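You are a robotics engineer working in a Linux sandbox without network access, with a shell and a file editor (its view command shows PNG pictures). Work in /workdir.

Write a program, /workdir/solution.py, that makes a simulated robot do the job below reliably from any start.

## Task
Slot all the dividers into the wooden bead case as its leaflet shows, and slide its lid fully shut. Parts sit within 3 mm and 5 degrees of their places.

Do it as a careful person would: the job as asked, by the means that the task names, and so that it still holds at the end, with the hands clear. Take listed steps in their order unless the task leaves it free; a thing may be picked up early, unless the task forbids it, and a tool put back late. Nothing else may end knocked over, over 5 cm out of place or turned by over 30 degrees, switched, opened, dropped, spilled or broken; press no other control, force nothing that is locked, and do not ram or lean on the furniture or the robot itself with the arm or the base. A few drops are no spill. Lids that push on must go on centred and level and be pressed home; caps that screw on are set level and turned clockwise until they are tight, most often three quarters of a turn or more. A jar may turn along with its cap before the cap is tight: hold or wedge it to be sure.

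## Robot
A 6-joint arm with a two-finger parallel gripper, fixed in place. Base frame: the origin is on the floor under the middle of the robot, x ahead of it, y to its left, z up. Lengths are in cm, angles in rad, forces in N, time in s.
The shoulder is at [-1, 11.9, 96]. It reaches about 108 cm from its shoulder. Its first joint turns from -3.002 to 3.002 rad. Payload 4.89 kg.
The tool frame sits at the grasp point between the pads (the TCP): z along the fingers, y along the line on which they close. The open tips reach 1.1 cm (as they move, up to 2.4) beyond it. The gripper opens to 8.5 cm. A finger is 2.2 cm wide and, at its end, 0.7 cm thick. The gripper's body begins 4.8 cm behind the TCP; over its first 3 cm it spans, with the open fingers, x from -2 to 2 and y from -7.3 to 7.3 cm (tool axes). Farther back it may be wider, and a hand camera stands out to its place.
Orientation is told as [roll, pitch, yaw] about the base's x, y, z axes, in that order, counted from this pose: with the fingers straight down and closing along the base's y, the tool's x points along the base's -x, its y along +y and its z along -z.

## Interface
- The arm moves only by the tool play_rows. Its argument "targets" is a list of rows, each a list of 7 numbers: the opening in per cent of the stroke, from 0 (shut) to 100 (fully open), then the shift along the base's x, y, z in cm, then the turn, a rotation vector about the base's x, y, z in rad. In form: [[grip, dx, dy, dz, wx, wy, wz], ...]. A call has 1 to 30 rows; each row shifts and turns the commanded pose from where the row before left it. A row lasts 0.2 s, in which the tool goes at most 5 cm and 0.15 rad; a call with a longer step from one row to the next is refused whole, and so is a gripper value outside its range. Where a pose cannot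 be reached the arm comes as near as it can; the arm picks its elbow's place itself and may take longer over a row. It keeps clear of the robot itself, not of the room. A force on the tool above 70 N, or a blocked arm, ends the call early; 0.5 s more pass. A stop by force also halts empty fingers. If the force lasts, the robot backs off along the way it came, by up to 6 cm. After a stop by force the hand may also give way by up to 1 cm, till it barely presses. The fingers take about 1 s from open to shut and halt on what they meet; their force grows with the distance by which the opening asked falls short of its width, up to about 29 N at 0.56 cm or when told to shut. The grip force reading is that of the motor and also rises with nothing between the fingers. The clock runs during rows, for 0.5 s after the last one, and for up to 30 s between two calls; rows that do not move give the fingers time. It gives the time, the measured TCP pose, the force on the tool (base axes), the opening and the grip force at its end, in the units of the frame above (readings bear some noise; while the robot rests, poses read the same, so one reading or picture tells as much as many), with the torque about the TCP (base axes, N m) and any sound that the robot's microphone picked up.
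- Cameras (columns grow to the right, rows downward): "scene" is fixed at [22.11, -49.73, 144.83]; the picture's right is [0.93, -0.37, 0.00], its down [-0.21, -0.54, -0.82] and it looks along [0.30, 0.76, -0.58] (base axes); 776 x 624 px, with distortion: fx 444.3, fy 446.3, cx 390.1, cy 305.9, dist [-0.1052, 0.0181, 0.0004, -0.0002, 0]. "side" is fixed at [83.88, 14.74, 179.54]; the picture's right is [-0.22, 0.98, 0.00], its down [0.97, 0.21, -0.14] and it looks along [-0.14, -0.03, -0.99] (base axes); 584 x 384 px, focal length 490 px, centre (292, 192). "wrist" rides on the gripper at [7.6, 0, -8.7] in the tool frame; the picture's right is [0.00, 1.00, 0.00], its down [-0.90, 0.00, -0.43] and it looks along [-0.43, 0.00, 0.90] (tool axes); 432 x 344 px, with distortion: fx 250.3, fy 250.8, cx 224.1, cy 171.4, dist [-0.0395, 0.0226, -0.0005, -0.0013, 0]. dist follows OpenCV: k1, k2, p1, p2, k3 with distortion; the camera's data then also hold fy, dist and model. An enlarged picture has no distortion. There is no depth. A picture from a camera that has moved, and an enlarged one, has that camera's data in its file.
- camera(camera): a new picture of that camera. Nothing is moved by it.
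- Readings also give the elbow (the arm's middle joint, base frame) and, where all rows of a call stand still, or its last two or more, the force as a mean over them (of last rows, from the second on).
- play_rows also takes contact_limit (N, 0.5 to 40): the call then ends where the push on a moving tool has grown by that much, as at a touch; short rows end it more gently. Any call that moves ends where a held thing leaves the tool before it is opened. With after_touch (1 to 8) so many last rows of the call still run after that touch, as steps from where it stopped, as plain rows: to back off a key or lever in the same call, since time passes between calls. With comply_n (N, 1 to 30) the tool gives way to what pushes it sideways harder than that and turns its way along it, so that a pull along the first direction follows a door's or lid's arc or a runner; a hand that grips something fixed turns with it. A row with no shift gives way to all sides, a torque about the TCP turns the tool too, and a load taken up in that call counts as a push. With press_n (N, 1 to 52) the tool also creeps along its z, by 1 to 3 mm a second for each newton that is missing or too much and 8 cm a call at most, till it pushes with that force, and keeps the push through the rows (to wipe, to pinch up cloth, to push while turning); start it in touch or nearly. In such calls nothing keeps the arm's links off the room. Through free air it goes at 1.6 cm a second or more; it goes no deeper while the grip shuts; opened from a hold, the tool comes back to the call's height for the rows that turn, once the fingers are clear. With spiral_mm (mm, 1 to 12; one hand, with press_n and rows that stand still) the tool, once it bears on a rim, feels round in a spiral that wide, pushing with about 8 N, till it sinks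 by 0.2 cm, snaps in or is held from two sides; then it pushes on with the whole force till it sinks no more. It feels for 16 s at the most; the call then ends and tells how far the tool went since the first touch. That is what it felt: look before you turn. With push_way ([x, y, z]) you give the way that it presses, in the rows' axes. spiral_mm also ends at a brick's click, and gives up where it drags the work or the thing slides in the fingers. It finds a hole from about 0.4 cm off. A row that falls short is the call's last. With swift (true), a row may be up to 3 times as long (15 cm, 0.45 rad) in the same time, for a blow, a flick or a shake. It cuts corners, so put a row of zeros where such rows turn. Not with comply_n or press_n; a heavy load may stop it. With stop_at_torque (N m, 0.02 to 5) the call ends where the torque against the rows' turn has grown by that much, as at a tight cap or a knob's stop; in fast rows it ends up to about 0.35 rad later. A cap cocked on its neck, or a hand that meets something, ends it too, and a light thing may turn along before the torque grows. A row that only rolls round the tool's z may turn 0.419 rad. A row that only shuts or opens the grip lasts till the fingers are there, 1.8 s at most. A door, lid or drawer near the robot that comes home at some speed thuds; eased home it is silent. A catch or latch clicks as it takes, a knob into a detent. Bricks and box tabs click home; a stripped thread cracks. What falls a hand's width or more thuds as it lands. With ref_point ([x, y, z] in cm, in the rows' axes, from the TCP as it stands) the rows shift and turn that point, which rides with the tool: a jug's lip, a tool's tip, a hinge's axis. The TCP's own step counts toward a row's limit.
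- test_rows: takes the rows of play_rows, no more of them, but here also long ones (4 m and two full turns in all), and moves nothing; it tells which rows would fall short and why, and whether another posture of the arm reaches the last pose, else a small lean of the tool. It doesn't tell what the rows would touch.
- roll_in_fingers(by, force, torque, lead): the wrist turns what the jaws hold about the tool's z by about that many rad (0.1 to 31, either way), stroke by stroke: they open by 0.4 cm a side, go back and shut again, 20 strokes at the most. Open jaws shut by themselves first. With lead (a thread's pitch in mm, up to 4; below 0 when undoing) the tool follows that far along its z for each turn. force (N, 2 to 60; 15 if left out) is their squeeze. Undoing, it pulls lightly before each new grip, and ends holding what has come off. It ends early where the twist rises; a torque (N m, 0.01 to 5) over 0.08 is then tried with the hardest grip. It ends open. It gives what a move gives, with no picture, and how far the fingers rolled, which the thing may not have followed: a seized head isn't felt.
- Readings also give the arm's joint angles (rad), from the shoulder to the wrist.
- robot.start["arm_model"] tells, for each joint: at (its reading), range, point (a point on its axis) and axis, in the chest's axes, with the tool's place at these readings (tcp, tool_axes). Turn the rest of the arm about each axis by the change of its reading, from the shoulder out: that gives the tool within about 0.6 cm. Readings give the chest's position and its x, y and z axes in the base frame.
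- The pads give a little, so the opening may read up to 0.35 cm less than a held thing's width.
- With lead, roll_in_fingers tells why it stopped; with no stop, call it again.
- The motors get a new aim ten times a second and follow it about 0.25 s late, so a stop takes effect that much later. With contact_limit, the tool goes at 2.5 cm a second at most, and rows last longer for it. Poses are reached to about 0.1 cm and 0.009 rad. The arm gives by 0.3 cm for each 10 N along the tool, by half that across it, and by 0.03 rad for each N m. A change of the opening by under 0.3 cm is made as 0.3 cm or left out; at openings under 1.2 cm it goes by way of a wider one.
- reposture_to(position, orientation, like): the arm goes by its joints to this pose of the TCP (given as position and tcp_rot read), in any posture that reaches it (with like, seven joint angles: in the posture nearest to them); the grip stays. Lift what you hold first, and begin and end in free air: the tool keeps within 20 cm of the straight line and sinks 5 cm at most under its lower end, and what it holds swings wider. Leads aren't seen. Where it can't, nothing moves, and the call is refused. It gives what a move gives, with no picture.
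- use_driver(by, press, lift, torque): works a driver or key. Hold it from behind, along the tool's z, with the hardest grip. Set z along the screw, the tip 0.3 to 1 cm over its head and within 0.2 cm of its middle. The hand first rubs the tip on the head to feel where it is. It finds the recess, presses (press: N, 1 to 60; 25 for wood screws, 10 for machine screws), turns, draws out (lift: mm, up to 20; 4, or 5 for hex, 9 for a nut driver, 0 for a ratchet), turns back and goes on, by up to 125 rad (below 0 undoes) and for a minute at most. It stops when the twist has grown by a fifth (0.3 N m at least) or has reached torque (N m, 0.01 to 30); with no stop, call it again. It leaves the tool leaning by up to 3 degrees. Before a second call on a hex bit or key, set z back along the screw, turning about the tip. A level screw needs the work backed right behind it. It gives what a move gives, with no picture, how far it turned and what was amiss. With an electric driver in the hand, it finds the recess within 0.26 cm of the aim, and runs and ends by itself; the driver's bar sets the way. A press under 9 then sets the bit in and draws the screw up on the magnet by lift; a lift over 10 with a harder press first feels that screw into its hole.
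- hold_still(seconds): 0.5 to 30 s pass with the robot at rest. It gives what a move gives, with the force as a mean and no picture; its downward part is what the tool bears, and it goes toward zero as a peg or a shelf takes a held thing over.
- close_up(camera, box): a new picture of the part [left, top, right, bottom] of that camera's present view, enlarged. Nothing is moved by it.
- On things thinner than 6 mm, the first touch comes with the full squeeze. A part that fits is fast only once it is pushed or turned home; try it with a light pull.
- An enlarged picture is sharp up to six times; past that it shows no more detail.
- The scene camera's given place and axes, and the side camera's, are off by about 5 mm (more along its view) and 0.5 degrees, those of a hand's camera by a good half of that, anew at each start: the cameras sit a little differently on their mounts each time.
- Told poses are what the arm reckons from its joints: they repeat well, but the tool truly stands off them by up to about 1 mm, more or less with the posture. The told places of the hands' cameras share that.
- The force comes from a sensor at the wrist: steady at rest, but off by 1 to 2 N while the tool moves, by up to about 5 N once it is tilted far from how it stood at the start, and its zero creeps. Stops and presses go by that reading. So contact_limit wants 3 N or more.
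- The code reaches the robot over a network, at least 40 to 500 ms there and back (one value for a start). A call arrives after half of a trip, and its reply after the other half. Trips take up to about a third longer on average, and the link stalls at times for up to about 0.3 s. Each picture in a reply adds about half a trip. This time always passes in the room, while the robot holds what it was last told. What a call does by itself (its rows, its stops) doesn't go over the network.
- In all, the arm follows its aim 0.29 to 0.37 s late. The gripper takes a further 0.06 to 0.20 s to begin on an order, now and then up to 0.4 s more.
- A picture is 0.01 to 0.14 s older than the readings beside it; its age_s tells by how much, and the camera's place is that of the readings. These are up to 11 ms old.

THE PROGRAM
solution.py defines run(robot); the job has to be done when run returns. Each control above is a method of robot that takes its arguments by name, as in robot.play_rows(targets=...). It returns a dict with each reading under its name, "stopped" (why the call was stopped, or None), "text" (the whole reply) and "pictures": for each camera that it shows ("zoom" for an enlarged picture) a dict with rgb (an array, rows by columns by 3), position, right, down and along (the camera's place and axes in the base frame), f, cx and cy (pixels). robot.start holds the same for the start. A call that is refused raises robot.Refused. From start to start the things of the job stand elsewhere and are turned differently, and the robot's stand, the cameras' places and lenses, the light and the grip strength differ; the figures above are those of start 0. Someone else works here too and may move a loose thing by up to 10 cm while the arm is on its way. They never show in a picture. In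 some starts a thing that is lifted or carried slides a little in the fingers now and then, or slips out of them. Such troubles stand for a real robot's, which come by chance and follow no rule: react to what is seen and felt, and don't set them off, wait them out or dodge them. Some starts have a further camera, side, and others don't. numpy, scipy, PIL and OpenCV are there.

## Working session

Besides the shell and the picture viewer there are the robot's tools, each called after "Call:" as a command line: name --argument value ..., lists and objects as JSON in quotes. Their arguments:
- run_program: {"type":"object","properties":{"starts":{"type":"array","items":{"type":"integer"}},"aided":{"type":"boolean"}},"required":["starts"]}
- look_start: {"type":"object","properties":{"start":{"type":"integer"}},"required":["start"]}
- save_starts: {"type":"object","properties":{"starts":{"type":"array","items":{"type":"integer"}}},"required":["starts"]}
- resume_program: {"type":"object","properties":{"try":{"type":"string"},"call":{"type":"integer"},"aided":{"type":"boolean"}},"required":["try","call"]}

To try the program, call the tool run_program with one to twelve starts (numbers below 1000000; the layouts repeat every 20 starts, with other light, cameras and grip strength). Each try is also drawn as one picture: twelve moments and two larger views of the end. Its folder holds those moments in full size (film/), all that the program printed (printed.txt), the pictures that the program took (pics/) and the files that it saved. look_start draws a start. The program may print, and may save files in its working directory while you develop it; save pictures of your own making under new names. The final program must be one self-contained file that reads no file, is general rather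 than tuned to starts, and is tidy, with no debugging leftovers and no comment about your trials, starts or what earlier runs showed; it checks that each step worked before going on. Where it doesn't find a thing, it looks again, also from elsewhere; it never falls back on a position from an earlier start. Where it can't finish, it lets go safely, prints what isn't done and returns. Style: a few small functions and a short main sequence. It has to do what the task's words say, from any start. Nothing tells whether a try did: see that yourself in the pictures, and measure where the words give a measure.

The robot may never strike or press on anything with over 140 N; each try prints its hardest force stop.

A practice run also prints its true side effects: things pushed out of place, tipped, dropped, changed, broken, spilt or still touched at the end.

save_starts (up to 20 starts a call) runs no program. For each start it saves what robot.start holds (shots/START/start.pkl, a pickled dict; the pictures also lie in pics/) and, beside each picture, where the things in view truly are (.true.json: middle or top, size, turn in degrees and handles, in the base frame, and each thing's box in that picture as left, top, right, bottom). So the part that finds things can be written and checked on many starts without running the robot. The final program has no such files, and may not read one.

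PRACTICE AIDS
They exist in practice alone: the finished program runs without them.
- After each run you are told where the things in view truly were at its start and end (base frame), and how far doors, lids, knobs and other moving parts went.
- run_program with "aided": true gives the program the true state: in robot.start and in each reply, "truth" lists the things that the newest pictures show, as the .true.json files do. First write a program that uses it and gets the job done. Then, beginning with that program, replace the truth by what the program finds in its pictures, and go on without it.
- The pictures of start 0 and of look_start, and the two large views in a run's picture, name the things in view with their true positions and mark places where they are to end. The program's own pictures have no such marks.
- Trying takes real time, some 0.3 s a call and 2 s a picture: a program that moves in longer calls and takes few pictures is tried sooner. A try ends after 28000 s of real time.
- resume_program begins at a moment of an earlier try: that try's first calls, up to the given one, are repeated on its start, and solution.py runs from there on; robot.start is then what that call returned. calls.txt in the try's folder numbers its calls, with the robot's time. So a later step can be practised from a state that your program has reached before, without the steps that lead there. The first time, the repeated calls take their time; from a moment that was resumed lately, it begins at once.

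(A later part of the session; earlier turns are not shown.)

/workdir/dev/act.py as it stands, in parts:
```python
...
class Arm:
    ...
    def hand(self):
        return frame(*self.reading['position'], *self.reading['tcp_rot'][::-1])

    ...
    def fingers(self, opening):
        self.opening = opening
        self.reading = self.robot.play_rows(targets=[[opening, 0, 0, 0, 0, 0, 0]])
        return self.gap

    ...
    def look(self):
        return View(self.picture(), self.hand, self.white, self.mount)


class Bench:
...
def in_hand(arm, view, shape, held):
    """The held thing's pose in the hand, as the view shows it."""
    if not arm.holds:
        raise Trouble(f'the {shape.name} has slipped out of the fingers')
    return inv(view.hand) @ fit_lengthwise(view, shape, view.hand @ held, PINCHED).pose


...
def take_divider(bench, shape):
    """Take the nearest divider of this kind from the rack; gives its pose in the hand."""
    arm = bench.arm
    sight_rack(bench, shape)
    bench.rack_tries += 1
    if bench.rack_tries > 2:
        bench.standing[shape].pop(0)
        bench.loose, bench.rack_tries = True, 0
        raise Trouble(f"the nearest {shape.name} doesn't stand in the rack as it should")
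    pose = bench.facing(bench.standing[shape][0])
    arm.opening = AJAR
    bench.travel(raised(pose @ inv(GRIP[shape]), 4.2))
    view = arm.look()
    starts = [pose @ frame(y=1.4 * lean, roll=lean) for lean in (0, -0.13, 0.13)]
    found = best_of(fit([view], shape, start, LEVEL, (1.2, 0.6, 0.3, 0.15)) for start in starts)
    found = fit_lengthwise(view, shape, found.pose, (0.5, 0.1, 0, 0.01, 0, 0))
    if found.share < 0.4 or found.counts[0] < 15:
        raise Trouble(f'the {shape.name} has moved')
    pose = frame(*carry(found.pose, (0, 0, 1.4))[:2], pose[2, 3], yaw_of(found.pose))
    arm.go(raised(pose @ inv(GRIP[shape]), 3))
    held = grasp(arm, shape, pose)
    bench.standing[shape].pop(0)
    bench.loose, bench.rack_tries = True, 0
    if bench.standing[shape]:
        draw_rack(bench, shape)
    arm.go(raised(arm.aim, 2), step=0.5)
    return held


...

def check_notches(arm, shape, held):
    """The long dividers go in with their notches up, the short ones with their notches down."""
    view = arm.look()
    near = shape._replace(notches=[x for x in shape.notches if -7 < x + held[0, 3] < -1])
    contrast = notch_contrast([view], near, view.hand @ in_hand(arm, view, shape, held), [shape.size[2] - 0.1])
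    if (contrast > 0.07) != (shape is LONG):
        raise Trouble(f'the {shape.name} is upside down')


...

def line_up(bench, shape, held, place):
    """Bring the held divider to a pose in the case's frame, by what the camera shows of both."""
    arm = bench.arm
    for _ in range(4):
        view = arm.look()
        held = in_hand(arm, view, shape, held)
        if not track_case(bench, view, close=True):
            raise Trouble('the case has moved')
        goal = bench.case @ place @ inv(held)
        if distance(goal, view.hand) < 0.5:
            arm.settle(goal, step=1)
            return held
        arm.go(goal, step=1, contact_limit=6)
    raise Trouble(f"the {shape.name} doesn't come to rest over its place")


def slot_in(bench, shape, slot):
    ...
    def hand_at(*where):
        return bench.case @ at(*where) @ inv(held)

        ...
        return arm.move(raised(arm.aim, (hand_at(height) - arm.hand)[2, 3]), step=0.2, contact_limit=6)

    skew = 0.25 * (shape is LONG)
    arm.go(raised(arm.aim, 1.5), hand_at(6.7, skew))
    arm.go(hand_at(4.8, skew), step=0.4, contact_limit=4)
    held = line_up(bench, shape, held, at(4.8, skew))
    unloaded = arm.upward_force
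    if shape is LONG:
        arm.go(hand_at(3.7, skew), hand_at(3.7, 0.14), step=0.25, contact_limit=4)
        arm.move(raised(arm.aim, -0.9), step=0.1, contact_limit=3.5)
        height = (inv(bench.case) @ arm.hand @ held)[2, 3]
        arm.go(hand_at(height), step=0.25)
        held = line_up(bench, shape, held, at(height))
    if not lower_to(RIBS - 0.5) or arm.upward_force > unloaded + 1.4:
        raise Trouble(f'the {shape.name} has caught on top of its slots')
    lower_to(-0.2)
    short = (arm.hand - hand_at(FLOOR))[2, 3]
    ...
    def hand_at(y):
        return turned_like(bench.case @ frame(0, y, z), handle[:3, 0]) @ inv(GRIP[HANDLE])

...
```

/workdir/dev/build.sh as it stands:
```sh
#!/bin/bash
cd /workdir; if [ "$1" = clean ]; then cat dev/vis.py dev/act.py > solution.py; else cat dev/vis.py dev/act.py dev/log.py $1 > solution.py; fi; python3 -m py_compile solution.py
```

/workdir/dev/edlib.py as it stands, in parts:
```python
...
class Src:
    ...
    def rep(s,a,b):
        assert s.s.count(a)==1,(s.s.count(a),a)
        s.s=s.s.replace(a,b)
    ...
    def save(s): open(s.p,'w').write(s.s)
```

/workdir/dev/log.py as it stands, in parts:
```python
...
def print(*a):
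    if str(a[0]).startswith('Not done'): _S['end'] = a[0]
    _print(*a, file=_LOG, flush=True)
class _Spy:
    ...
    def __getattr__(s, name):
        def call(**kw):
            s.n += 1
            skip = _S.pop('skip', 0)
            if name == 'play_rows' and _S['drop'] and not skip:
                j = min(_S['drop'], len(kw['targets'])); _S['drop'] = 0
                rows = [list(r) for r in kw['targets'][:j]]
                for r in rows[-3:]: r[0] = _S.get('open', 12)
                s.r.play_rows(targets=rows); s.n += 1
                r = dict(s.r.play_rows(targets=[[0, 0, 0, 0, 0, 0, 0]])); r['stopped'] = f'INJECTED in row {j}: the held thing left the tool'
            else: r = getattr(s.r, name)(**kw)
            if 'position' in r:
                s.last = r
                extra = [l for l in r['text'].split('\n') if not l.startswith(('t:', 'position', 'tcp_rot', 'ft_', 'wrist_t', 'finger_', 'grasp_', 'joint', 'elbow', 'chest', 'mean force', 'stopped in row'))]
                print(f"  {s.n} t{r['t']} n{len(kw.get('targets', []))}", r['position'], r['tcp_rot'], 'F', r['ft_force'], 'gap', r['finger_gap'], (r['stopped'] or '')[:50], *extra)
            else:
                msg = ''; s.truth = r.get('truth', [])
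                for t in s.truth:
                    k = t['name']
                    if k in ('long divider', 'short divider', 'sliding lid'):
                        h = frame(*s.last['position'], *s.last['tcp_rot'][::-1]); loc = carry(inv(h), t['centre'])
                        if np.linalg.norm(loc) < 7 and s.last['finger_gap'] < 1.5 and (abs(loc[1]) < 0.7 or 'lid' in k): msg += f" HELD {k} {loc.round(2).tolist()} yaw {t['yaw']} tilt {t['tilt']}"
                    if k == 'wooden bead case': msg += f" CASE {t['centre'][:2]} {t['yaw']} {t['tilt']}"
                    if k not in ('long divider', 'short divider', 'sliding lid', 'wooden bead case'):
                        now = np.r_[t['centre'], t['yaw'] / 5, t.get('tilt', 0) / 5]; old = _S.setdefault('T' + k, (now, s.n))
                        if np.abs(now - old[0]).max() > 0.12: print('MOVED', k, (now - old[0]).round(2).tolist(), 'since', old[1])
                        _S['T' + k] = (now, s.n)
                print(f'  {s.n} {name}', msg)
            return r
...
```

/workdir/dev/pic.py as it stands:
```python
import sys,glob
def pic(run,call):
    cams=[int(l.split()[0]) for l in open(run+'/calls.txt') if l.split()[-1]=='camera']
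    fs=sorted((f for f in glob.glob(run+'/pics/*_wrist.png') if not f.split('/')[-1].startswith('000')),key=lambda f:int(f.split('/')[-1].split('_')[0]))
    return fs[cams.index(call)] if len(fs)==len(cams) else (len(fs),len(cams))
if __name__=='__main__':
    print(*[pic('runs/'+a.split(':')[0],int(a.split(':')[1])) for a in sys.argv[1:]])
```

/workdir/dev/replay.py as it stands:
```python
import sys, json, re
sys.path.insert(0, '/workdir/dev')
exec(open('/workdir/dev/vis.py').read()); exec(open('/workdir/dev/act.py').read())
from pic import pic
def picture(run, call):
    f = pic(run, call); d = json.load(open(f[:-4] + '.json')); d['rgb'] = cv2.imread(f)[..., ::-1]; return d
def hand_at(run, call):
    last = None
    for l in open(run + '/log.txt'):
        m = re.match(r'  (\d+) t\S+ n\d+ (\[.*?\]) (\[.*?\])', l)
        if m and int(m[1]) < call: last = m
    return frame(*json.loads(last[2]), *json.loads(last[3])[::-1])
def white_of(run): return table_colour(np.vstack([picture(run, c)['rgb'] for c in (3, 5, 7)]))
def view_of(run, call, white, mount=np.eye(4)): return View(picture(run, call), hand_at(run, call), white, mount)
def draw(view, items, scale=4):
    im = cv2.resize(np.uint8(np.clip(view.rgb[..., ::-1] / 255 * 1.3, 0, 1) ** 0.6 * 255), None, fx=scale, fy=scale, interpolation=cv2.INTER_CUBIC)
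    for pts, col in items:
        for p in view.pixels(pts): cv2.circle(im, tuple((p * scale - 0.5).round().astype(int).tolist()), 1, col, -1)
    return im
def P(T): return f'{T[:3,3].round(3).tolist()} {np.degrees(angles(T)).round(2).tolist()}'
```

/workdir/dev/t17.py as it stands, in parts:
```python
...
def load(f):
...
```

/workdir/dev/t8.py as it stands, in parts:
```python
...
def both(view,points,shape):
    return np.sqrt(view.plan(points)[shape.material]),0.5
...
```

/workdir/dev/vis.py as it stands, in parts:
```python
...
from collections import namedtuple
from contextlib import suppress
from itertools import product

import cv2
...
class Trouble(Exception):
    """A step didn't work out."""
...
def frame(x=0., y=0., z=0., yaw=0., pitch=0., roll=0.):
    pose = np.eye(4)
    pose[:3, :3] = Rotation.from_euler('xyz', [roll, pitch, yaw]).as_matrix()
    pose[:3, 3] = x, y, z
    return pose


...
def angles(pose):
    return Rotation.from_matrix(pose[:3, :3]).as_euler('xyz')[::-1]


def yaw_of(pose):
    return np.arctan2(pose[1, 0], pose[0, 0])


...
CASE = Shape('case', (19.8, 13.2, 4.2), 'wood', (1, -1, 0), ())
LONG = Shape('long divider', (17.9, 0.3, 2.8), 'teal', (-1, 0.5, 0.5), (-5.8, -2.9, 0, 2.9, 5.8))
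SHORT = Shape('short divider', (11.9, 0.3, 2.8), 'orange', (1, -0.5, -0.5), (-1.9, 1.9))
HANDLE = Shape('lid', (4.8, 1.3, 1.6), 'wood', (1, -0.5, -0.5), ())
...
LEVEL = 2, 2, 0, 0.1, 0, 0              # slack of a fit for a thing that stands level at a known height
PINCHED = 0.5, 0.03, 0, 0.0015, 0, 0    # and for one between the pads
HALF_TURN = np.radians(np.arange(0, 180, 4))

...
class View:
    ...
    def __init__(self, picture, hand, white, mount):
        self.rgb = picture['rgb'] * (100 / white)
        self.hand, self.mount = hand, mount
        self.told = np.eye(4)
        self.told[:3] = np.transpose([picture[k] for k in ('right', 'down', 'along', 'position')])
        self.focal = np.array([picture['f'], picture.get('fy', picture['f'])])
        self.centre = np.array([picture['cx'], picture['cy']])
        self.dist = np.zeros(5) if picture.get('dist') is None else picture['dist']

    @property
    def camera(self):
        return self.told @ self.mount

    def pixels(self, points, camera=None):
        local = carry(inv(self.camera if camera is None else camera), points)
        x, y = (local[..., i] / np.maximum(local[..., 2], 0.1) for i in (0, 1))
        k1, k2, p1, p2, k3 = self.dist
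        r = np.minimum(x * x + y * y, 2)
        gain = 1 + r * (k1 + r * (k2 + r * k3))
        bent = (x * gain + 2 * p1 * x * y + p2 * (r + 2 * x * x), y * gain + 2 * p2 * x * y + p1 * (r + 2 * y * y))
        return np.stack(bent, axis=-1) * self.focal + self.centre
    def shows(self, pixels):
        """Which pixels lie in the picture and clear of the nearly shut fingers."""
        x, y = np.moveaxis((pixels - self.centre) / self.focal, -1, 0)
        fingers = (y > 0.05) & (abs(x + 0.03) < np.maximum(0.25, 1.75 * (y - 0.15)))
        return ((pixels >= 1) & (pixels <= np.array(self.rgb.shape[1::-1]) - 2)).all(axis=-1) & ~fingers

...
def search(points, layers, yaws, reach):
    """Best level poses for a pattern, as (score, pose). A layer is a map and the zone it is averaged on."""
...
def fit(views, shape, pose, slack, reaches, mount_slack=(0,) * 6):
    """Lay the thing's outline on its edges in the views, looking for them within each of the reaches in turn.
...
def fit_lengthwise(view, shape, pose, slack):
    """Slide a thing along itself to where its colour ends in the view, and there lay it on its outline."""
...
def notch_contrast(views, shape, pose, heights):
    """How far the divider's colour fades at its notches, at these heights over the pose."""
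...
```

View /tmp/m.png

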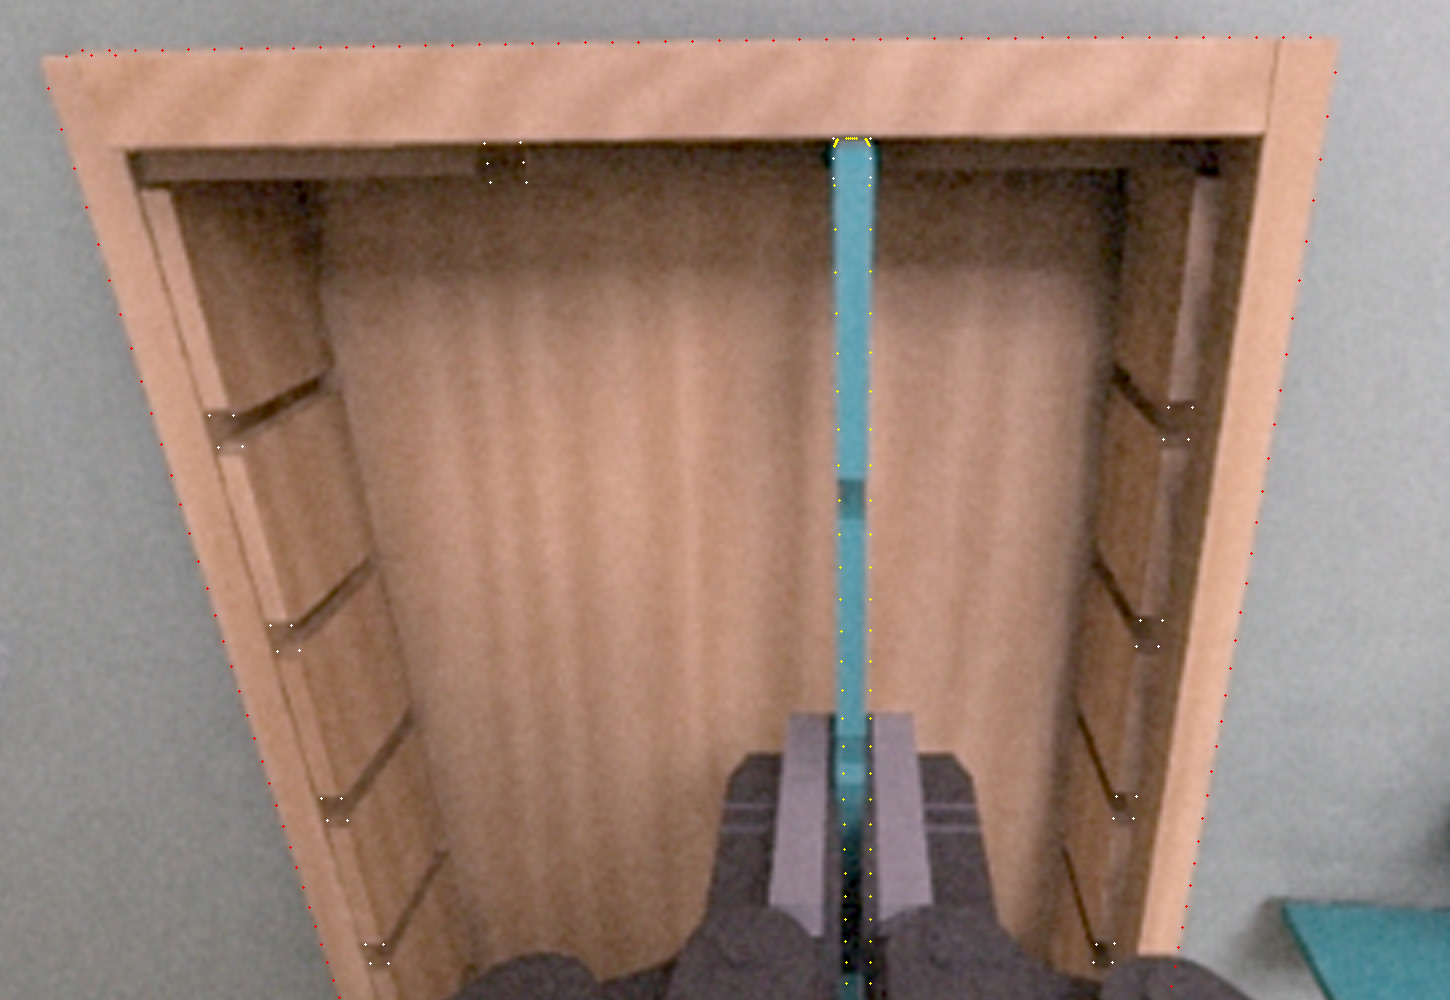

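```bash
cd /workdir && ls runs | sed 's/_start.*//' | uniq -c | tail -22 | tr '\n' ' '; for r in runs/0[34]*; do [ -f $r/log.txt ] && echo -n "${r#runs/} "; done; echo; cat > /tmp/c2.py <<'E'
exec(open('/workdir/dev/replay.py').read())
import glob
def inhand_calls(run):
    L=open(run+'/log.txt').read().split('\n'); out=[]; gap=9; step=''
    for a,b in zip(L,L[1:]):
        m=re.search(r'gap (\S+)',a)
        if m: gap=float(m[1])
        m=re.match(r'  (\d+) camera',a)
        if m and gap<0.45 and re.match(r'    fit (long|short) divider',b): out.append((int(m[1]),LONG if 'long' in b else SHORT,b))
    return out
if __name__=='__main__':
  ims=[]
  for run in ['runs/046_start314','runs/037_start276','runs/037_start279']:
    cs=inhand_calls(run); lo=[c for c in cs if c[1] is LONG][:4]; sh=[c for c in cs if c[1] is SHORT][:3]
    for c in ([lo[0],lo[2],lo[3]]+([sh[0],sh[2]] if sh else [])):
        im=cv2.imread(pic(run,c[0]))[40:,200:250]; ims.append(cv2.resize(np.uint8((im/255)**0.7*255),None,fx=2.5,fy=3,interpolation=cv2.INTER_CUBIC))
  cv2.imwrite('/tmp/m.png',np.hstack(ims))
E
python3 /tmp/c2.py
```

```text
      6 025      10 026      10 027       4 028       4 029       1 030       6 031       1 032       1 033      10 034       1 035       6 036      10 037      10 038       1 039       1 040       1 041       1 042       6 043      10 044       1 045       1 046 030_start235 031_start240 031_start244 031_start246 031_start249 031_start253 031_start257 032_start235 033_start235 034_start260 034_start261 034_start262 034_start263 034_start264 034_start265 034_start266 034_start267 034_start268 034_start269 035_start263 036_start263 036_start270 036_start271 036_start272 036_start274 036_start275 037_start276 037_start277 037_start278 037_start279 037_start280 037_start281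 037_start282 037_start283 037_start284 037_start285 039_start305 040_start305 041_start305 042_start305 043_start285 043_start288 043_start289 043_start292 043_start297 043_start298 045_start314 046_start314 
```

View /tmp/m.png

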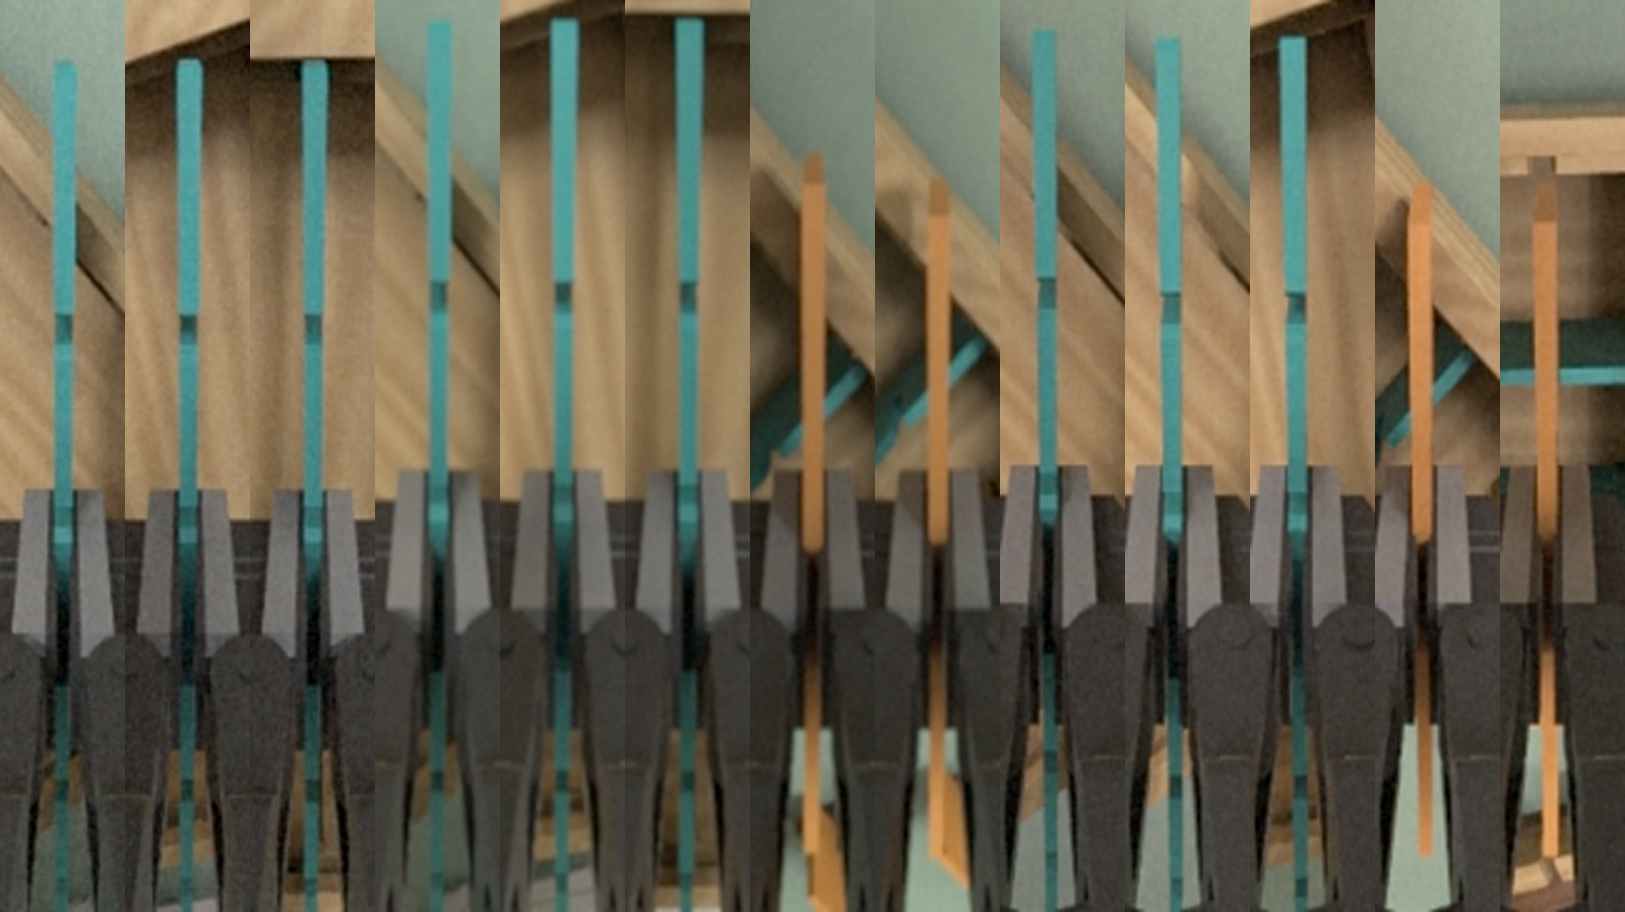

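```bash
cd /workdir && sed -i 's/^if __name__.*/if 0:/' /tmp/c2.py && cat > /tmp/e.py <<'E'
exec(open('/tmp/c2.py').read())
from multiprocessing import Pool
def mount_of(run):
    best=None
    for l in open(run+'/log.txt'):
        if l.startswith('> fill_slot'): break
        m=re.search(r'err (\S+) mount (\[.*?\]) (\[.*?\])',l)
        if m and (best is None or float(m[1])<best[0]): best=float(m[1]),frame(*json.loads(m[2]),*np.radians(json.loads(m[3])))
    return best[1]
class Open(View):
    def shows(self,pixels): return ((pixels >= 1) & (pixels <= np.array(self.rgb.shape[1::-1]) - 2)).all(axis=-1)
def one(run):
    try: w=white_of(run); M=mount_of(run); cs=inhand_calls(run)
    except Exception as e: return run,None
    out=[]
    for c,shape,line in cs[:22]:
        m=re.search(r'divider (\[.*?\]) (\[.*?\])',line); v=view_of(run,c,w,M)
        pose=frame(*json.loads(m[1]),*np.radians(json.loads(m[2]))); held=inv(v.hand)@pose
        a=angles(held); held=frame(held[0,3],0,held[2,3],0,a[1],0)
        o=Open(picture(run,c),v.hand,w,M)
        s2=shape._replace(tint=(-1,1.5,0) if shape is LONG else (1,-1.5,0))
        r=[c,shape is LONG]
        for vv,sh,sl in ((v,shape,PINCHED),(o,shape,(0.5,0.1,0,0.01,0,0)),(o,s2,(0.5,0.1,0,0.01,0,0))):
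            f=fit([vv],sh,v.hand@held,sl,(0.3,0.15)); h=inv(v.hand)@f.pose
            r+=[h[0,3],h[1,3],np.degrees(yaw_of(h)),f.share]
        out.append(r)
    return run,np.array(out,float)
if __name__=='__main__':
    runs=['runs/046_start314','runs/035_start263']+sorted(glob.glob('runs/034*')+glob.glob('runs/037*')+glob.glob('runs/036*')+glob.glob('runs/043*'))
    R=Pool(2).map(one,runs); pickle=__import__('pickle'); pickle.dump(R,open('/tmp/R.pkl','wb'))
    for run,a in R:
        if a is None or not len(a): print(run,'none'); continue
        s=run[5:8]+run[-4:]
        for k in (1,0):
            b=a[a[:,1]==k]
            if len(b): s+=f"  {'L' if k else 'S'}{len(b):2d} "+' | '.join(f"y{np.median(b[:,i+1]):+.2f}~{b[:,i+1].std():.2f} a{np.median(b[:,i+2]):+.2f}~{b[:,i+2].std():.2f}" for i in (6,10))
        print(s)
E
time python3 /tmp/e.py
```

```text
046t314  L22 y-0.04~0.02 a-0.90~0.04 | y-0.04~0.02 a-0.90~0.04
runs/035_start263 none
034t260  L 8 y+0.02~0.01 a+0.35~0.05 | y+0.02~0.02 a+0.35~0.02  S14 y+0.00~0.02 a+0.33~0.03 | y+0.00~0.02 a+0.33~0.09
034t261  L 8 y+0.01~0.02 a+0.29~0.04 | y+0.01~0.02 a+0.29~0.03  S14 y-0.00~0.01 a+0.31~0.07 | y-0.01~0.01 a+0.24~0.07
034t262  L 8 y-0.01~0.02 a+0.18~0.04 | y-0.02~0.02 a+0.14~0.06  S14 y+0.02~0.01 a+0.17~0.04 | y+0.01~0.01 a+0.14~0.04
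034t263  L 9 y-0.02~0.02 a+0.08~0.05 | y-0.02~0.02 a+0.07~0.03
034t264  L 8 y+0.12~0.02 a+0.18~0.04 | y+0.11~0.02 a+0.09~0.09  S14 y+0.05~0.03 a+0.11~0.04 | y+0.04~0.03 a+0.12~0.06
034t265  L 8 y-0.07~0.01 a-0.04~0.04 | y-0.06~0.01 a+0.01~0.03  S14 y-0.08~0.02 a-0.05~0.05 | y-0.08~0.01 a-0.13~0.07
034t266  L 8 y-0.01~0.02 a-0.20~0.02 | y-0.01~0.02 a-0.21~0.02  S14 y-0.05~0.01 a-0.19~0.04 | y-0.05~0.02 a-0.20~0.04
034t267  L 8 y+0.02~0.02 a+0.11~0.05 | y+0.02~0.02 a+0.13~0.05  S14 y-0.01~0.02 a+0.13~0.04 | y-0.01~0.01 a+0.04~0.05
034t268  L 8 y-0.03~0.01 a+0.23~0.04 | y-0.02~0.01 a+0.23~0.04  S14 y-0.07~0.01 a+0.21~0.05 | y-0.07~0.01 a+0.16~0.05
034t269  L 8 y-0.04~0.02 a+0.25~0.03 | y-0.04~0.02 a+0.20~0.03  S14 y+0.00~0.02 a+0.25~0.06 | y+0.01~0.02 a+0.30~0.10
036t263  L16 y+0.02~0.01 a+0.32~0.05 | y+0.02~0.01 a+0.33~0.05  S 6 y+0.00~0.02 a+0.34~0.06 | y+0.00~0.02 a+0.35~0.06
036t270  L13 y-0.04~0.02 a-0.10~0.06 | y-0.04~0.02 a-0.08~0.07  S 9 y-0.02~0.02 a-0.03~0.05 | y-0.02~0.01 a-0.10~0.08
036t271  L16 y-0.00~0.02 a+0.05~0.05 | y-0.00~0.02 a+0.04~0.05  S 6 y+0.01~0.02 a+0.05~0.04 | y+0.02~0.01 a+0.08~0.05
036t272  L16 y-0.05~0.03 a-0.17~0.05 | y-0.05~0.03 a-0.16~0.05  S 6 y+0.00~0.02 a-0.15~0.04 | y-0.00~0.02 a-0.12~0.04
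036t274  L17 y+0.03~0.03 a-0.25~0.05 | y+0.02~0.03 a-0.24~0.04  S 5 y-0.02~0.01 a-0.23~0.07 | y-0.02~0.01 a-0.23~0.09
036t275  L 8 y-0.07~0.02 a-0.10~0.02 | y-0.07~0.02 a-0.13~0.03  S14 y-0.05~0.02 a-0.10~0.04 | y-0.05~0.02 a-0.07~0.06
037t276  L 8 y-0.05~0.01 a-0.28~0.03 | y-0.05~0.01 a-0.28~0.03  S14 y-0.03~0.02 a-0.34~0.05 | y-0.04~0.02 a-0.40~0.06
037t277  L 8 y+0.01~0.01 a-0.34~0.03 | y+0.01~0.01 a-0.33~0.03  S14 y+0.01~0.02 a-0.30~0.03 | y+0.01~0.02 a-0.35~0.03
037t278  L 8 y-0.01~0.02 a-0.13~0.04 | y-0.01~0.02 a-0.13~0.04  S14 y-0.02~0.01 a-0.16~0.03 | y-0.01~0.01 a-0.13~0.02
037t279  L 9 y-0.04~0.02 a-0.30~0.04 | y-0.04~0.02 a-0.32~0.06  S13 y+0.00~0.02 a-0.28~0.04 | y+0.01~0.02 a-0.25~0.05
037t280  L 8 y+0.04~0.01 a+0.32~0.02 | y+0.04~0.01 a+0.32~0.02  S14 y-0.04~0.02 a+0.40~0.04 | y-0.04~0.02 a+0.28~0.07
037t281  L 8 y-0.04~0.01 a-0.12~0.02 | y-0.04~0.02 a-0.11~0.02  S14 y-0.06~0.02 a-0.08~0.04 | y-0.06~0.02 a-0.10~0.06
037t282  L 8 y-0.04~0.02 a-0.31~0.05 | y-0.04~0.02 a-0.38~0.05  S14 y-0.03~0.01 a-0.36~0.04 | y-0.04~0.01 a-0.37~0.06
037t283  L 8 y-0.08~0.01 a+0.10~0.04 | y-0.08~0.01 a+0.11~0.05  S14 y-0.07~0.02 a+0.07~0.03 | y-0.06~0.02 a+0.05~0.05
037t284  L 9 y+0.01~0.01 a+0.13~0.05 | y+0.01~0.01 a+0.14~0.06  S13 y+0.02~0.02 a+0.05~0.05 | y+0.02~0.01 a+0.11~0.09
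037t285  L10 y-0.05~0.01 a+0.22~0.03 | y-0.05~0.01 a+0.23~0.03  S12 y-0.04~0.02 a+0.19~0.04 | y-0.03~0.02 a+0.13~0.03
043t285  L 9 y-0.06~0.01 a+0.22~0.04 | y-0.05~0.01 a+0.24~0.04  S 7 y-0.05~0.02 a+0.17~0.03 | y-0.05~0.02 a+0.10~0.06
043t288  L10 y+0.05~0.02 a-0.45~0.04 | y+0.05~0.02 a-0.44~0.04  S12 y+0.02~0.02 a-0.44~0.04 | y+0.02~0.02 a-0.46~0.05
043t289  L 9 y-0.01~0.02 a+0.17~0.04 | y-0.01~0.02 a+0.11~0.05  S 7 y+0.02~0.00 a+0.16~0.04 | y+0.02~0.01 a+0.25~0.07
043t292  L 9 y+0.05~0.02 a+0.07~0.03 | y+0.05~0.02 a+0.11~0.03  S 7 y+0.01~0.02 a+0.07~0.04 | y-0.00~0.02 a+0.06~0.08
043t297  L10 y+0.05~0.01 a-0.55~0.03 | y+0.05~0.01 a-0.55~0.04  S 7 y+0.05~0.02 a-0.50~0.04 | y+0.05~0.02 a-0.52~0.05
043t298  L 9 y+0.01~0.01 a+0.09~0.04 | y+0.01~0.02 a+0.12~0.05  S 7 y+0.03~0.02 a+0.01~0.03 | y+0.03~0.02 a-0.01~0.04
real	0m17.024s
user	0m27.409s
sys	0m0.875s
```

```bash
cd /workdir && cat > /tmp/f.py <<'E'
import pickle,numpy as np
R=pickle.load(open('/tmp/R.pkl','rb'))
D={1:[],0:[]}
for run,a in R:
    if a is None or not len(a): continue
    # groups: first picture is at true_up
    i=0
    while i<len(a)-2:
        k=int(a[i,1]); n=4 if k else 3
        g=a[i:i+n]
        if len(g)==n and g[1,0]-g[0,0]==2 and g[2,0]-g[1,0]==3 and (n==3 or g[3,0]-g[2,0]<11) and (g[:,1]==k).all():
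            D[k].append([g[1:,j]-g[0,j] for j in (2,6,10)]+[np.r_[g[0,10]-g[0,2],np.zeros(n-2)]]); i+=n
        else: i+=1
for k in D:
    d=np.array(D[k]); print('LONG' if k else 'SHORT',len(d))
    for j,name in enumerate(('old','open','open+tint','new-old')):
        print(name,'median',np.median(d[:,j],0).round(3),'p10',np.percentile(d[:,j],10,0).round(3),'p90',np.percentile(d[:,j],90,0).round(3),'min',d[:,j].min(0).round(2),'max',d[:,j].max(0).round(2))
E
python3 /tmp/f.py
```

```text
LONG 36
old median [ 0.003 -0.028 -0.048] p10 [-0.025 -0.066 -0.108] p90 [ 0.032  0.013 -0.   ] min [-1.05 -1.15 -1.12] max [0.05 0.03 0.03]
open median [ 0.004 -0.028 -0.048] p10 [-0.023 -0.073 -0.113] p90 [0.033 0.013 0.001] min [-1.07 -1.15 -1.13] max [0.05 0.03 0.03]
open+tint median [ 0.003 -0.031 -0.037] p10 [-0.03  -0.089 -0.095] p90 [0.03  0.016 0.014] min [-1.07 -1.15 -1.13] max [0.05 0.02 0.05]
new-old median [0.001 0.    0.   ] p10 [-0.002  0.     0.   ] p90 [0.016 0.    0.   ] min [-0.03  0.    0.  ] max [0.04 0.   0.  ]
SHORT 49
old median [-0.001  0.004] p10 [-0.034 -0.023] p90 [0.018 0.061] min [-0.05 -0.06] max [0.04 0.49]
open median [-0.003  0.002] p10 [-0.037 -0.031] p90 [0.019 0.066] min [-0.05 -0.05] max [0.04 0.49]
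open+tint median [-0.002 -0.012] p10 [-0.052 -0.09 ] p90 [0.026 0.074] min [-0.06 -0.2 ] max [0.04 0.49]
new-old median [-0.004  0.   ] p10 [-0.014  0.   ] p90 [0.006 0.   ] min [-0.02  0.  ] max [0.03 0.  ]
```

```bash
cd /workdir && python3 - <<'E'
import pickle,numpy as np
R=pickle.load(open('/tmp/R.pkl','rb'))
np.set_printoptions(suppress=True,linewidth=200)
print(R[0][1][:16][:,[0,2,6,10,5,9,13]].round(2))
for run,a in R[2:12]:
    if a is not None and len(a): print(run[-3:], a[:8,6].round(2), a[:8,10].round(2))
E
```

```text
[[ 43.     1.29   1.3    1.31   0.92   0.89   0.88]
 [ 45.     1.28   1.28   1.3    0.9    0.92   0.86]
 [ 48.     1.24   1.22   1.21   0.92   0.94   0.93]
 [ 55.     1.19   1.19   1.21   0.83   0.9    0.89]
 [ 69.     1.25   1.25   1.27   0.98   0.95   0.96]
 [ 71.     1.28   1.28   1.29   0.94   0.97   0.9 ]
 [ 74.     1.22   1.21   1.19   0.92   0.88   0.83]
 [ 80.     1.19   1.18   1.21   0.94   0.88   0.89]
 [ 90.     1.24   1.24   1.25   0.96   0.92   0.9 ]
 [ 92.     1.27   1.27   1.28   1.     0.92   0.87]
 [ 95.     1.21   1.2    1.18   0.92   0.88   0.87]
 [102.     1.06   1.03   1.17   0.87   0.9    0.87]
 [164.     1.     0.96   0.96   0.74   0.9    0.74]
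 [170.     1.13   1.1    1.11   0.74   0.91   0.82]
 [172.     0.43   0.43   0.43   0.86   0.94   0.78]
 [175.     0.39   0.39   0.39   0.89   0.9    0.8 ]]
260 [1.55 1.54 1.53 1.49 1.5  1.47 1.46 1.48] [1.57 1.56 1.54 1.5  1.5  1.48 1.47 1.5 ]
261 [1.62 1.6  1.59 1.57 1.39 1.36 1.38 1.34] [1.63 1.61 1.58 1.58 1.39 1.35 1.38 1.35]
262 [1.28 1.27 1.3  1.28 1.28 1.25 1.26 1.26] [1.28 1.27 1.29 1.28 1.28 1.25 1.26 1.27]
263 [1.49 1.47 1.45 1.4  1.55 1.57 1.46 1.39] [1.49 1.47 1.43 1.46 1.55 1.56 1.46 1.43]
264 [1.37 1.34 1.38 1.32 1.36 1.37 1.37 1.33] [1.38 1.35 1.38 1.33 1.37 1.38 1.37 1.38]
265 [1.28 1.31 1.33 1.3  1.36 1.37 1.41 1.4 ] [1.28 1.31 1.34 1.33 1.36 1.37 1.42 1.4 ]
266 [1.51 1.51 1.5  1.49 1.27 1.23 1.29 1.25] [1.51 1.5  1.5  1.48 1.27 1.23 1.29 1.27]
267 [1.51 1.54 1.47 1.49 1.4  1.38 1.37 1.36] [1.51 1.54 1.47 1.5  1.4  1.38 1.37 1.38]
268 [1.36 1.37 1.34 1.34 1.24 1.29 1.28 1.3 ] [1.37 1.37 1.36 1.34 1.24 1.29 1.29 1.31]
269 [1.26 1.24 1.22 1.14 1.4  1.41 1.37 1.32] [1.26 1.24 1.22 1.19 1.4  1.41 1.36 1.34]
```

```bash
cd /workdir && python3 - <<'E'
import sys; sys.path.insert(0,'dev')
from pic import pic
import cv2,numpy as np
ims=[cv2.resize(np.uint8((cv2.imread(pic('runs/046_start314',c))[20:110,40:340]/255)**0.5*255),None,fx=4,fy=4,interpolation=cv2.INTER_CUBIC) for c in (74,80,102)]
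cv2.imwrite('/tmp/m.png',np.vstack(ims))
E
grep -h "wrist_torque" -r runs/044_start310/*.txt | head -3; grep -n "stopped in row" runs/037_start276/log.txt | sed -n 1,12p | cut -c1-150
```

```text
15:  12 t28.7 n14 [66.73, 8.96, 76.85] [0.001, 0.002, -0.004] F [0.4, -0.4, 0.9] gap 0.0 stopped in row 8: the force on the tool changed by
63:  42 t95.0 n12 [70.53, 10.79, 81.25] [-0.004, -0.002, -0.829] F [-0.3, -0.4, 0.0] gap 0.29 stopped in row 10: the force on the tool changed b
80:  53 t110.0 n10 [65.54, 10.7, 80.21] [0.0, -0.002, -0.195] F [0.6, -0.4, 1.5] gap 0.29 stopped in row 9: the force on the tool changed by
88:  59 t120.0 n15 [65.74, 10.57, 77.44] [0.0, -0.001, -0.049] F [0.3, 0.0, 0.4] gap 0.29 stopped in row 15: the force on the tool changed b
94:  64 t128.7 n9 [67.55, 10.56, 79.65] [0.0, -0.001, -0.049] F [0.6, -0.5, 1.1] gap 0.0 stopped in row 9: the force on the tool changed by
124:  79 t170.1 n12 [70.65, 10.75, 81.14] [0.001, 0.002, -0.829] F [0.1, 0.0, 0.5] gap 0.29 stopped in row 10: the force on the tool changed b
142:  91 t186.0 n10 [65.46, 6.9, 80.09] [0.0, -0.002, -0.197] F [0.4, 0.5, 0.7] gap 0.29 stopped in row 9: the force on the tool changed by
149:  96 t194.9 n15 [65.44, 6.75, 77.28] [0.001, 0.0, -0.051] F [0.6, 0.2, 0.5] gap 0.29 stopped in row 15: the force on the tool changed b
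155:  101 t203.5 n9 [67.43, 6.74, 79.64] [0.001, 0.0, -0.051] F [0.0, -0.1, 1.3] gap 0.0 stopped in row 9: the force on the tool changed by
185:  116 t244.7 n12 [60.51, 11.54, 81.08] [0.0, 0.0, 0.744] F [0.6, 0.0, 0.4] gap 0.29 stopped in row 10: the force on the tool changed b
192:  122 t253.8 n12 [60.61, 11.68, 81.22] [-0.002, 0.003, 0.728] F [-0.1, 0.3, 0.2] gap 0.29 stopped in row 10: the force on the tool changed b
208:  132 t269.2 n15 [61.05, 8.56, 77.4] [0.002, 0.003, 1.513] F [-0.3, 0.0, 0.1] gap 0.29 stopped in row 14: the force on the tool changed b
```

View /tmp/m.png

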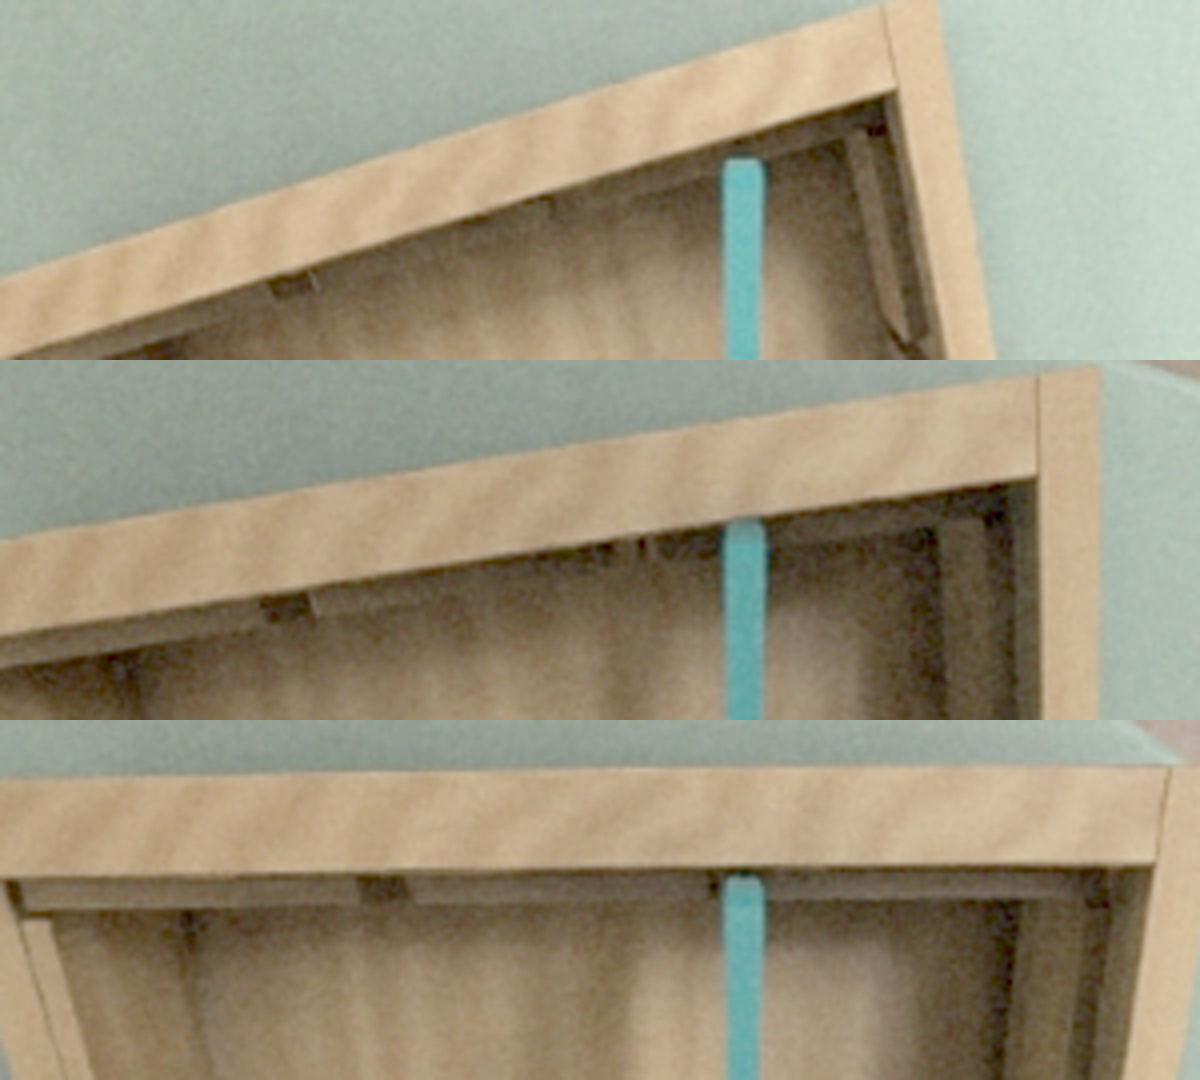

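```bash
cd /workdir && cat dev/edlib.py && python3 - <<'E'
import sys; sys.path.insert(0,'dev')
from edlib import Src
v=Src('dev/vis.py')
v.rep("from contextlib import suppress\n","from contextlib import suppress\nfrom copy import copy\n")
v.rep("""PINCHED = 0.5, 0.03, 0, 0.0015, 0, 0    # and for one between the pads
""","""UPRIGHT = 0.5, 0.1, 0, 0.01, 0, 0       # for a divider whose place is nearly known
PINCHED = 0.5, 0.03, 0, 0.0015, 0, 0    # and for the lid's handle between the pads
""")
v.rep("""picture['dist']

    @property
    def camera(self):
        return self.told @ self.mount
""","""picture['dist']
        self.masks_fingers = True

    @property
    def camera(self):
        return self.told @ self.mount

    def unmasked(self):
        \"\"\"The same view, for a thing that also shows between the fingers.\"\"\"
        view = copy(self)
        view.masks_fingers = False
        return view
""")
v.rep("fingers = (y > 0.05) & (abs(x + 0.03) < np.maximum(0.25, 1.75 * (y - 0.15)))","fingers = self.masks_fingers & (y > 0.05) & (abs(x + 0.03) < np.maximum(0.25, 1.75 * (y - 0.15)))")
v.save()
a=Src('dev/act.py')
a.rep("""    return inv(view.hand) @ fit_lengthwise(view, shape, view.hand @ held, PINCHED).pose
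""","""    view, slack = (view, PINCHED) if shape is HANDLE else (view.unmasked(), UPRIGHT)
    return inv(view.hand) @ fit_lengthwise(view, shape, view.hand @ held, slack).pose
""")
a.rep("found.pose, (0.5, 0.1, 0, 0.01, 0, 0))","found.pose, UPRIGHT)")
a.rep('''def check_notches(arm, shape, held):
    """The long dividers go in with their notches up, the short ones with their notches down."""
    view = arm.look()
    near = shape._replace(notches=[x for x in shape.notches if -7 < x + held[0, 3] < -1])
    contrast = notch_contrast([view], near, view.hand @ in_hand(arm, view, shape, held), [shape.size[2] - 0.1])
    if (contrast > 0.07) != (shape is LONG):
        raise Trouble(f'the {shape.name} is upside down')
''','''def check_notches(view, shape, held):
    """The long dividers go in with their notches up, the short ones with their notches down."""
    near = shape._replace(notches=[x for x in shape.notches if -7 < x + held[0, 3] < -1])
    contrast = notch_contrast([view], near, view.hand @ held, [shape.size[2] - 0.1])
    if (contrast > 0.07) != (shape is LONG):
        raise Trouble(f'the {shape.name} is upside down')


def align_camera(arm, view, held):
    """A held divider is in line with the pads: what it seems to be turned by is the camera's error.
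    Gives the divider's pose in the hand without that error."""
    turn = frame(yaw=-yaw_of(held))
    arm.mount = inv(view.told) @ view.hand @ turn @ inv(view.hand) @ view.camera
    return turn @ held
''')
a.rep("""    check_notches(arm, shape, held)
    bench.held = held
""","""    view = arm.look()
    held = in_hand(arm, view, shape, held)
    check_notches(view, shape, held)
    bench.held = align_camera(arm, view, held)
""")
a.rep('''def line_up(bench, shape, held, place):
    """Bring the held divider to a pose in the case's frame, by what the camera shows of both."""
''','''def line_up(bench, shape, held, place):
    """Bring the held divider to a pose in the case's frame, by what the camera shows of both.
    Between the walls, these keep it in place along its length."""
''')
a.rep("""        goal = bench.case @ place @ inv(held)
        if distance""","""        goal = bench.case @ place @ inv(held)
        if place[2, 3] < CASE.size[2]:
            goal = goal @ frame((inv(goal) @ view.hand)[0, 3])
        if distance""")
a.rep("hand_at(3.7, 0.14)","hand_at(3.7, 0.09)")
a.save()
l=Src('dev/log.py')
l.rep("'F', r['ft_force'], 'gap'","'F', r['ft_force'], 'T', (np.array(r['wrist_torque']) @ frame(*r['position'], *r['tcp_rot'][::-1])[:3, :3]).round(2).tolist(), 'gap'")
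l.save()
E
cat > dev/inj_yaw.py <<'E'
SLOTS = SLOTS[:3]
def shut_lid(bench): pass
_lu = line_up
_errs = {LONG.name: [(0.0, 0.14), (0.14, 0.0), (-0.15, 0.15), (0.1, 0), (0, -0.1), None, (0.2, 0.2), (0, -0.2), (-0.2, 0), None], SHORT.name: [(0.16, 0), (0, 0.16), (0.2, 0.2), None]}
def line_up(bench, shape, held, place):
    if (place[2, 3] < 4.2 or shape is SHORT) and _errs[shape.name]:
        e = _errs[shape.name].pop(0); print('INJ', e)
        if e: place = place @ frame(y=(e[0] + e[1]) / 2, yaw=(e[1] - e[0]) / shape.size[0])
    return _lu(bench, shape, held, place)
_si = slot_in
def slot_in(bench, shape, slot):
    arm = bench.arm; mv = arm.move
    def move(*g, **o):
        if o.get('contact_limit') == 6 and o.get('step') == 0.2 and g[0][2, 3] < arm.aim[2, 3] - 2.0 and g[0][2, 3] < bench.z + 3.6 and _S.get('bad'):
            raise Trouble('stage two skipped')
        return mv(*g, **o)
    n = len(_errs[shape.name]); _S['bad'] = bool(n and _errs[shape.name][0])
    arm.move = move
    try: return _si(bench, shape, slot)
    finally: del arm.move
_persist = persist
def persist(bench, tries, step, *a): return _persist(bench, 10 if step is slot_in else tries, step, *a)
E
dev/build.sh dev/inj_yaw.py
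```

```text
import re
class Src:
    def __init__(s,p): s.p=p; s.s=open(p).read()
    def rep(s,a,b):
        assert s.s.count(a)==1,(s.s.count(a),a)
        s.s=s.s.replace(a,b)
    def fn(s,name,new):
        i=s.s.index('\ndef '+name+'(')+1
        m=re.search(r'\n\n\n(?=\S)',s.s[i:])
        j=i+m.start() if m else len(s.s.rstrip('\n'))
        s.s=s.s[:i]+new.strip('\n')+s.s[j:] if new.strip() else s.s[:i]+s.s[j+3:]
    def save(s): open(s.p,'w').write(s.s)
```

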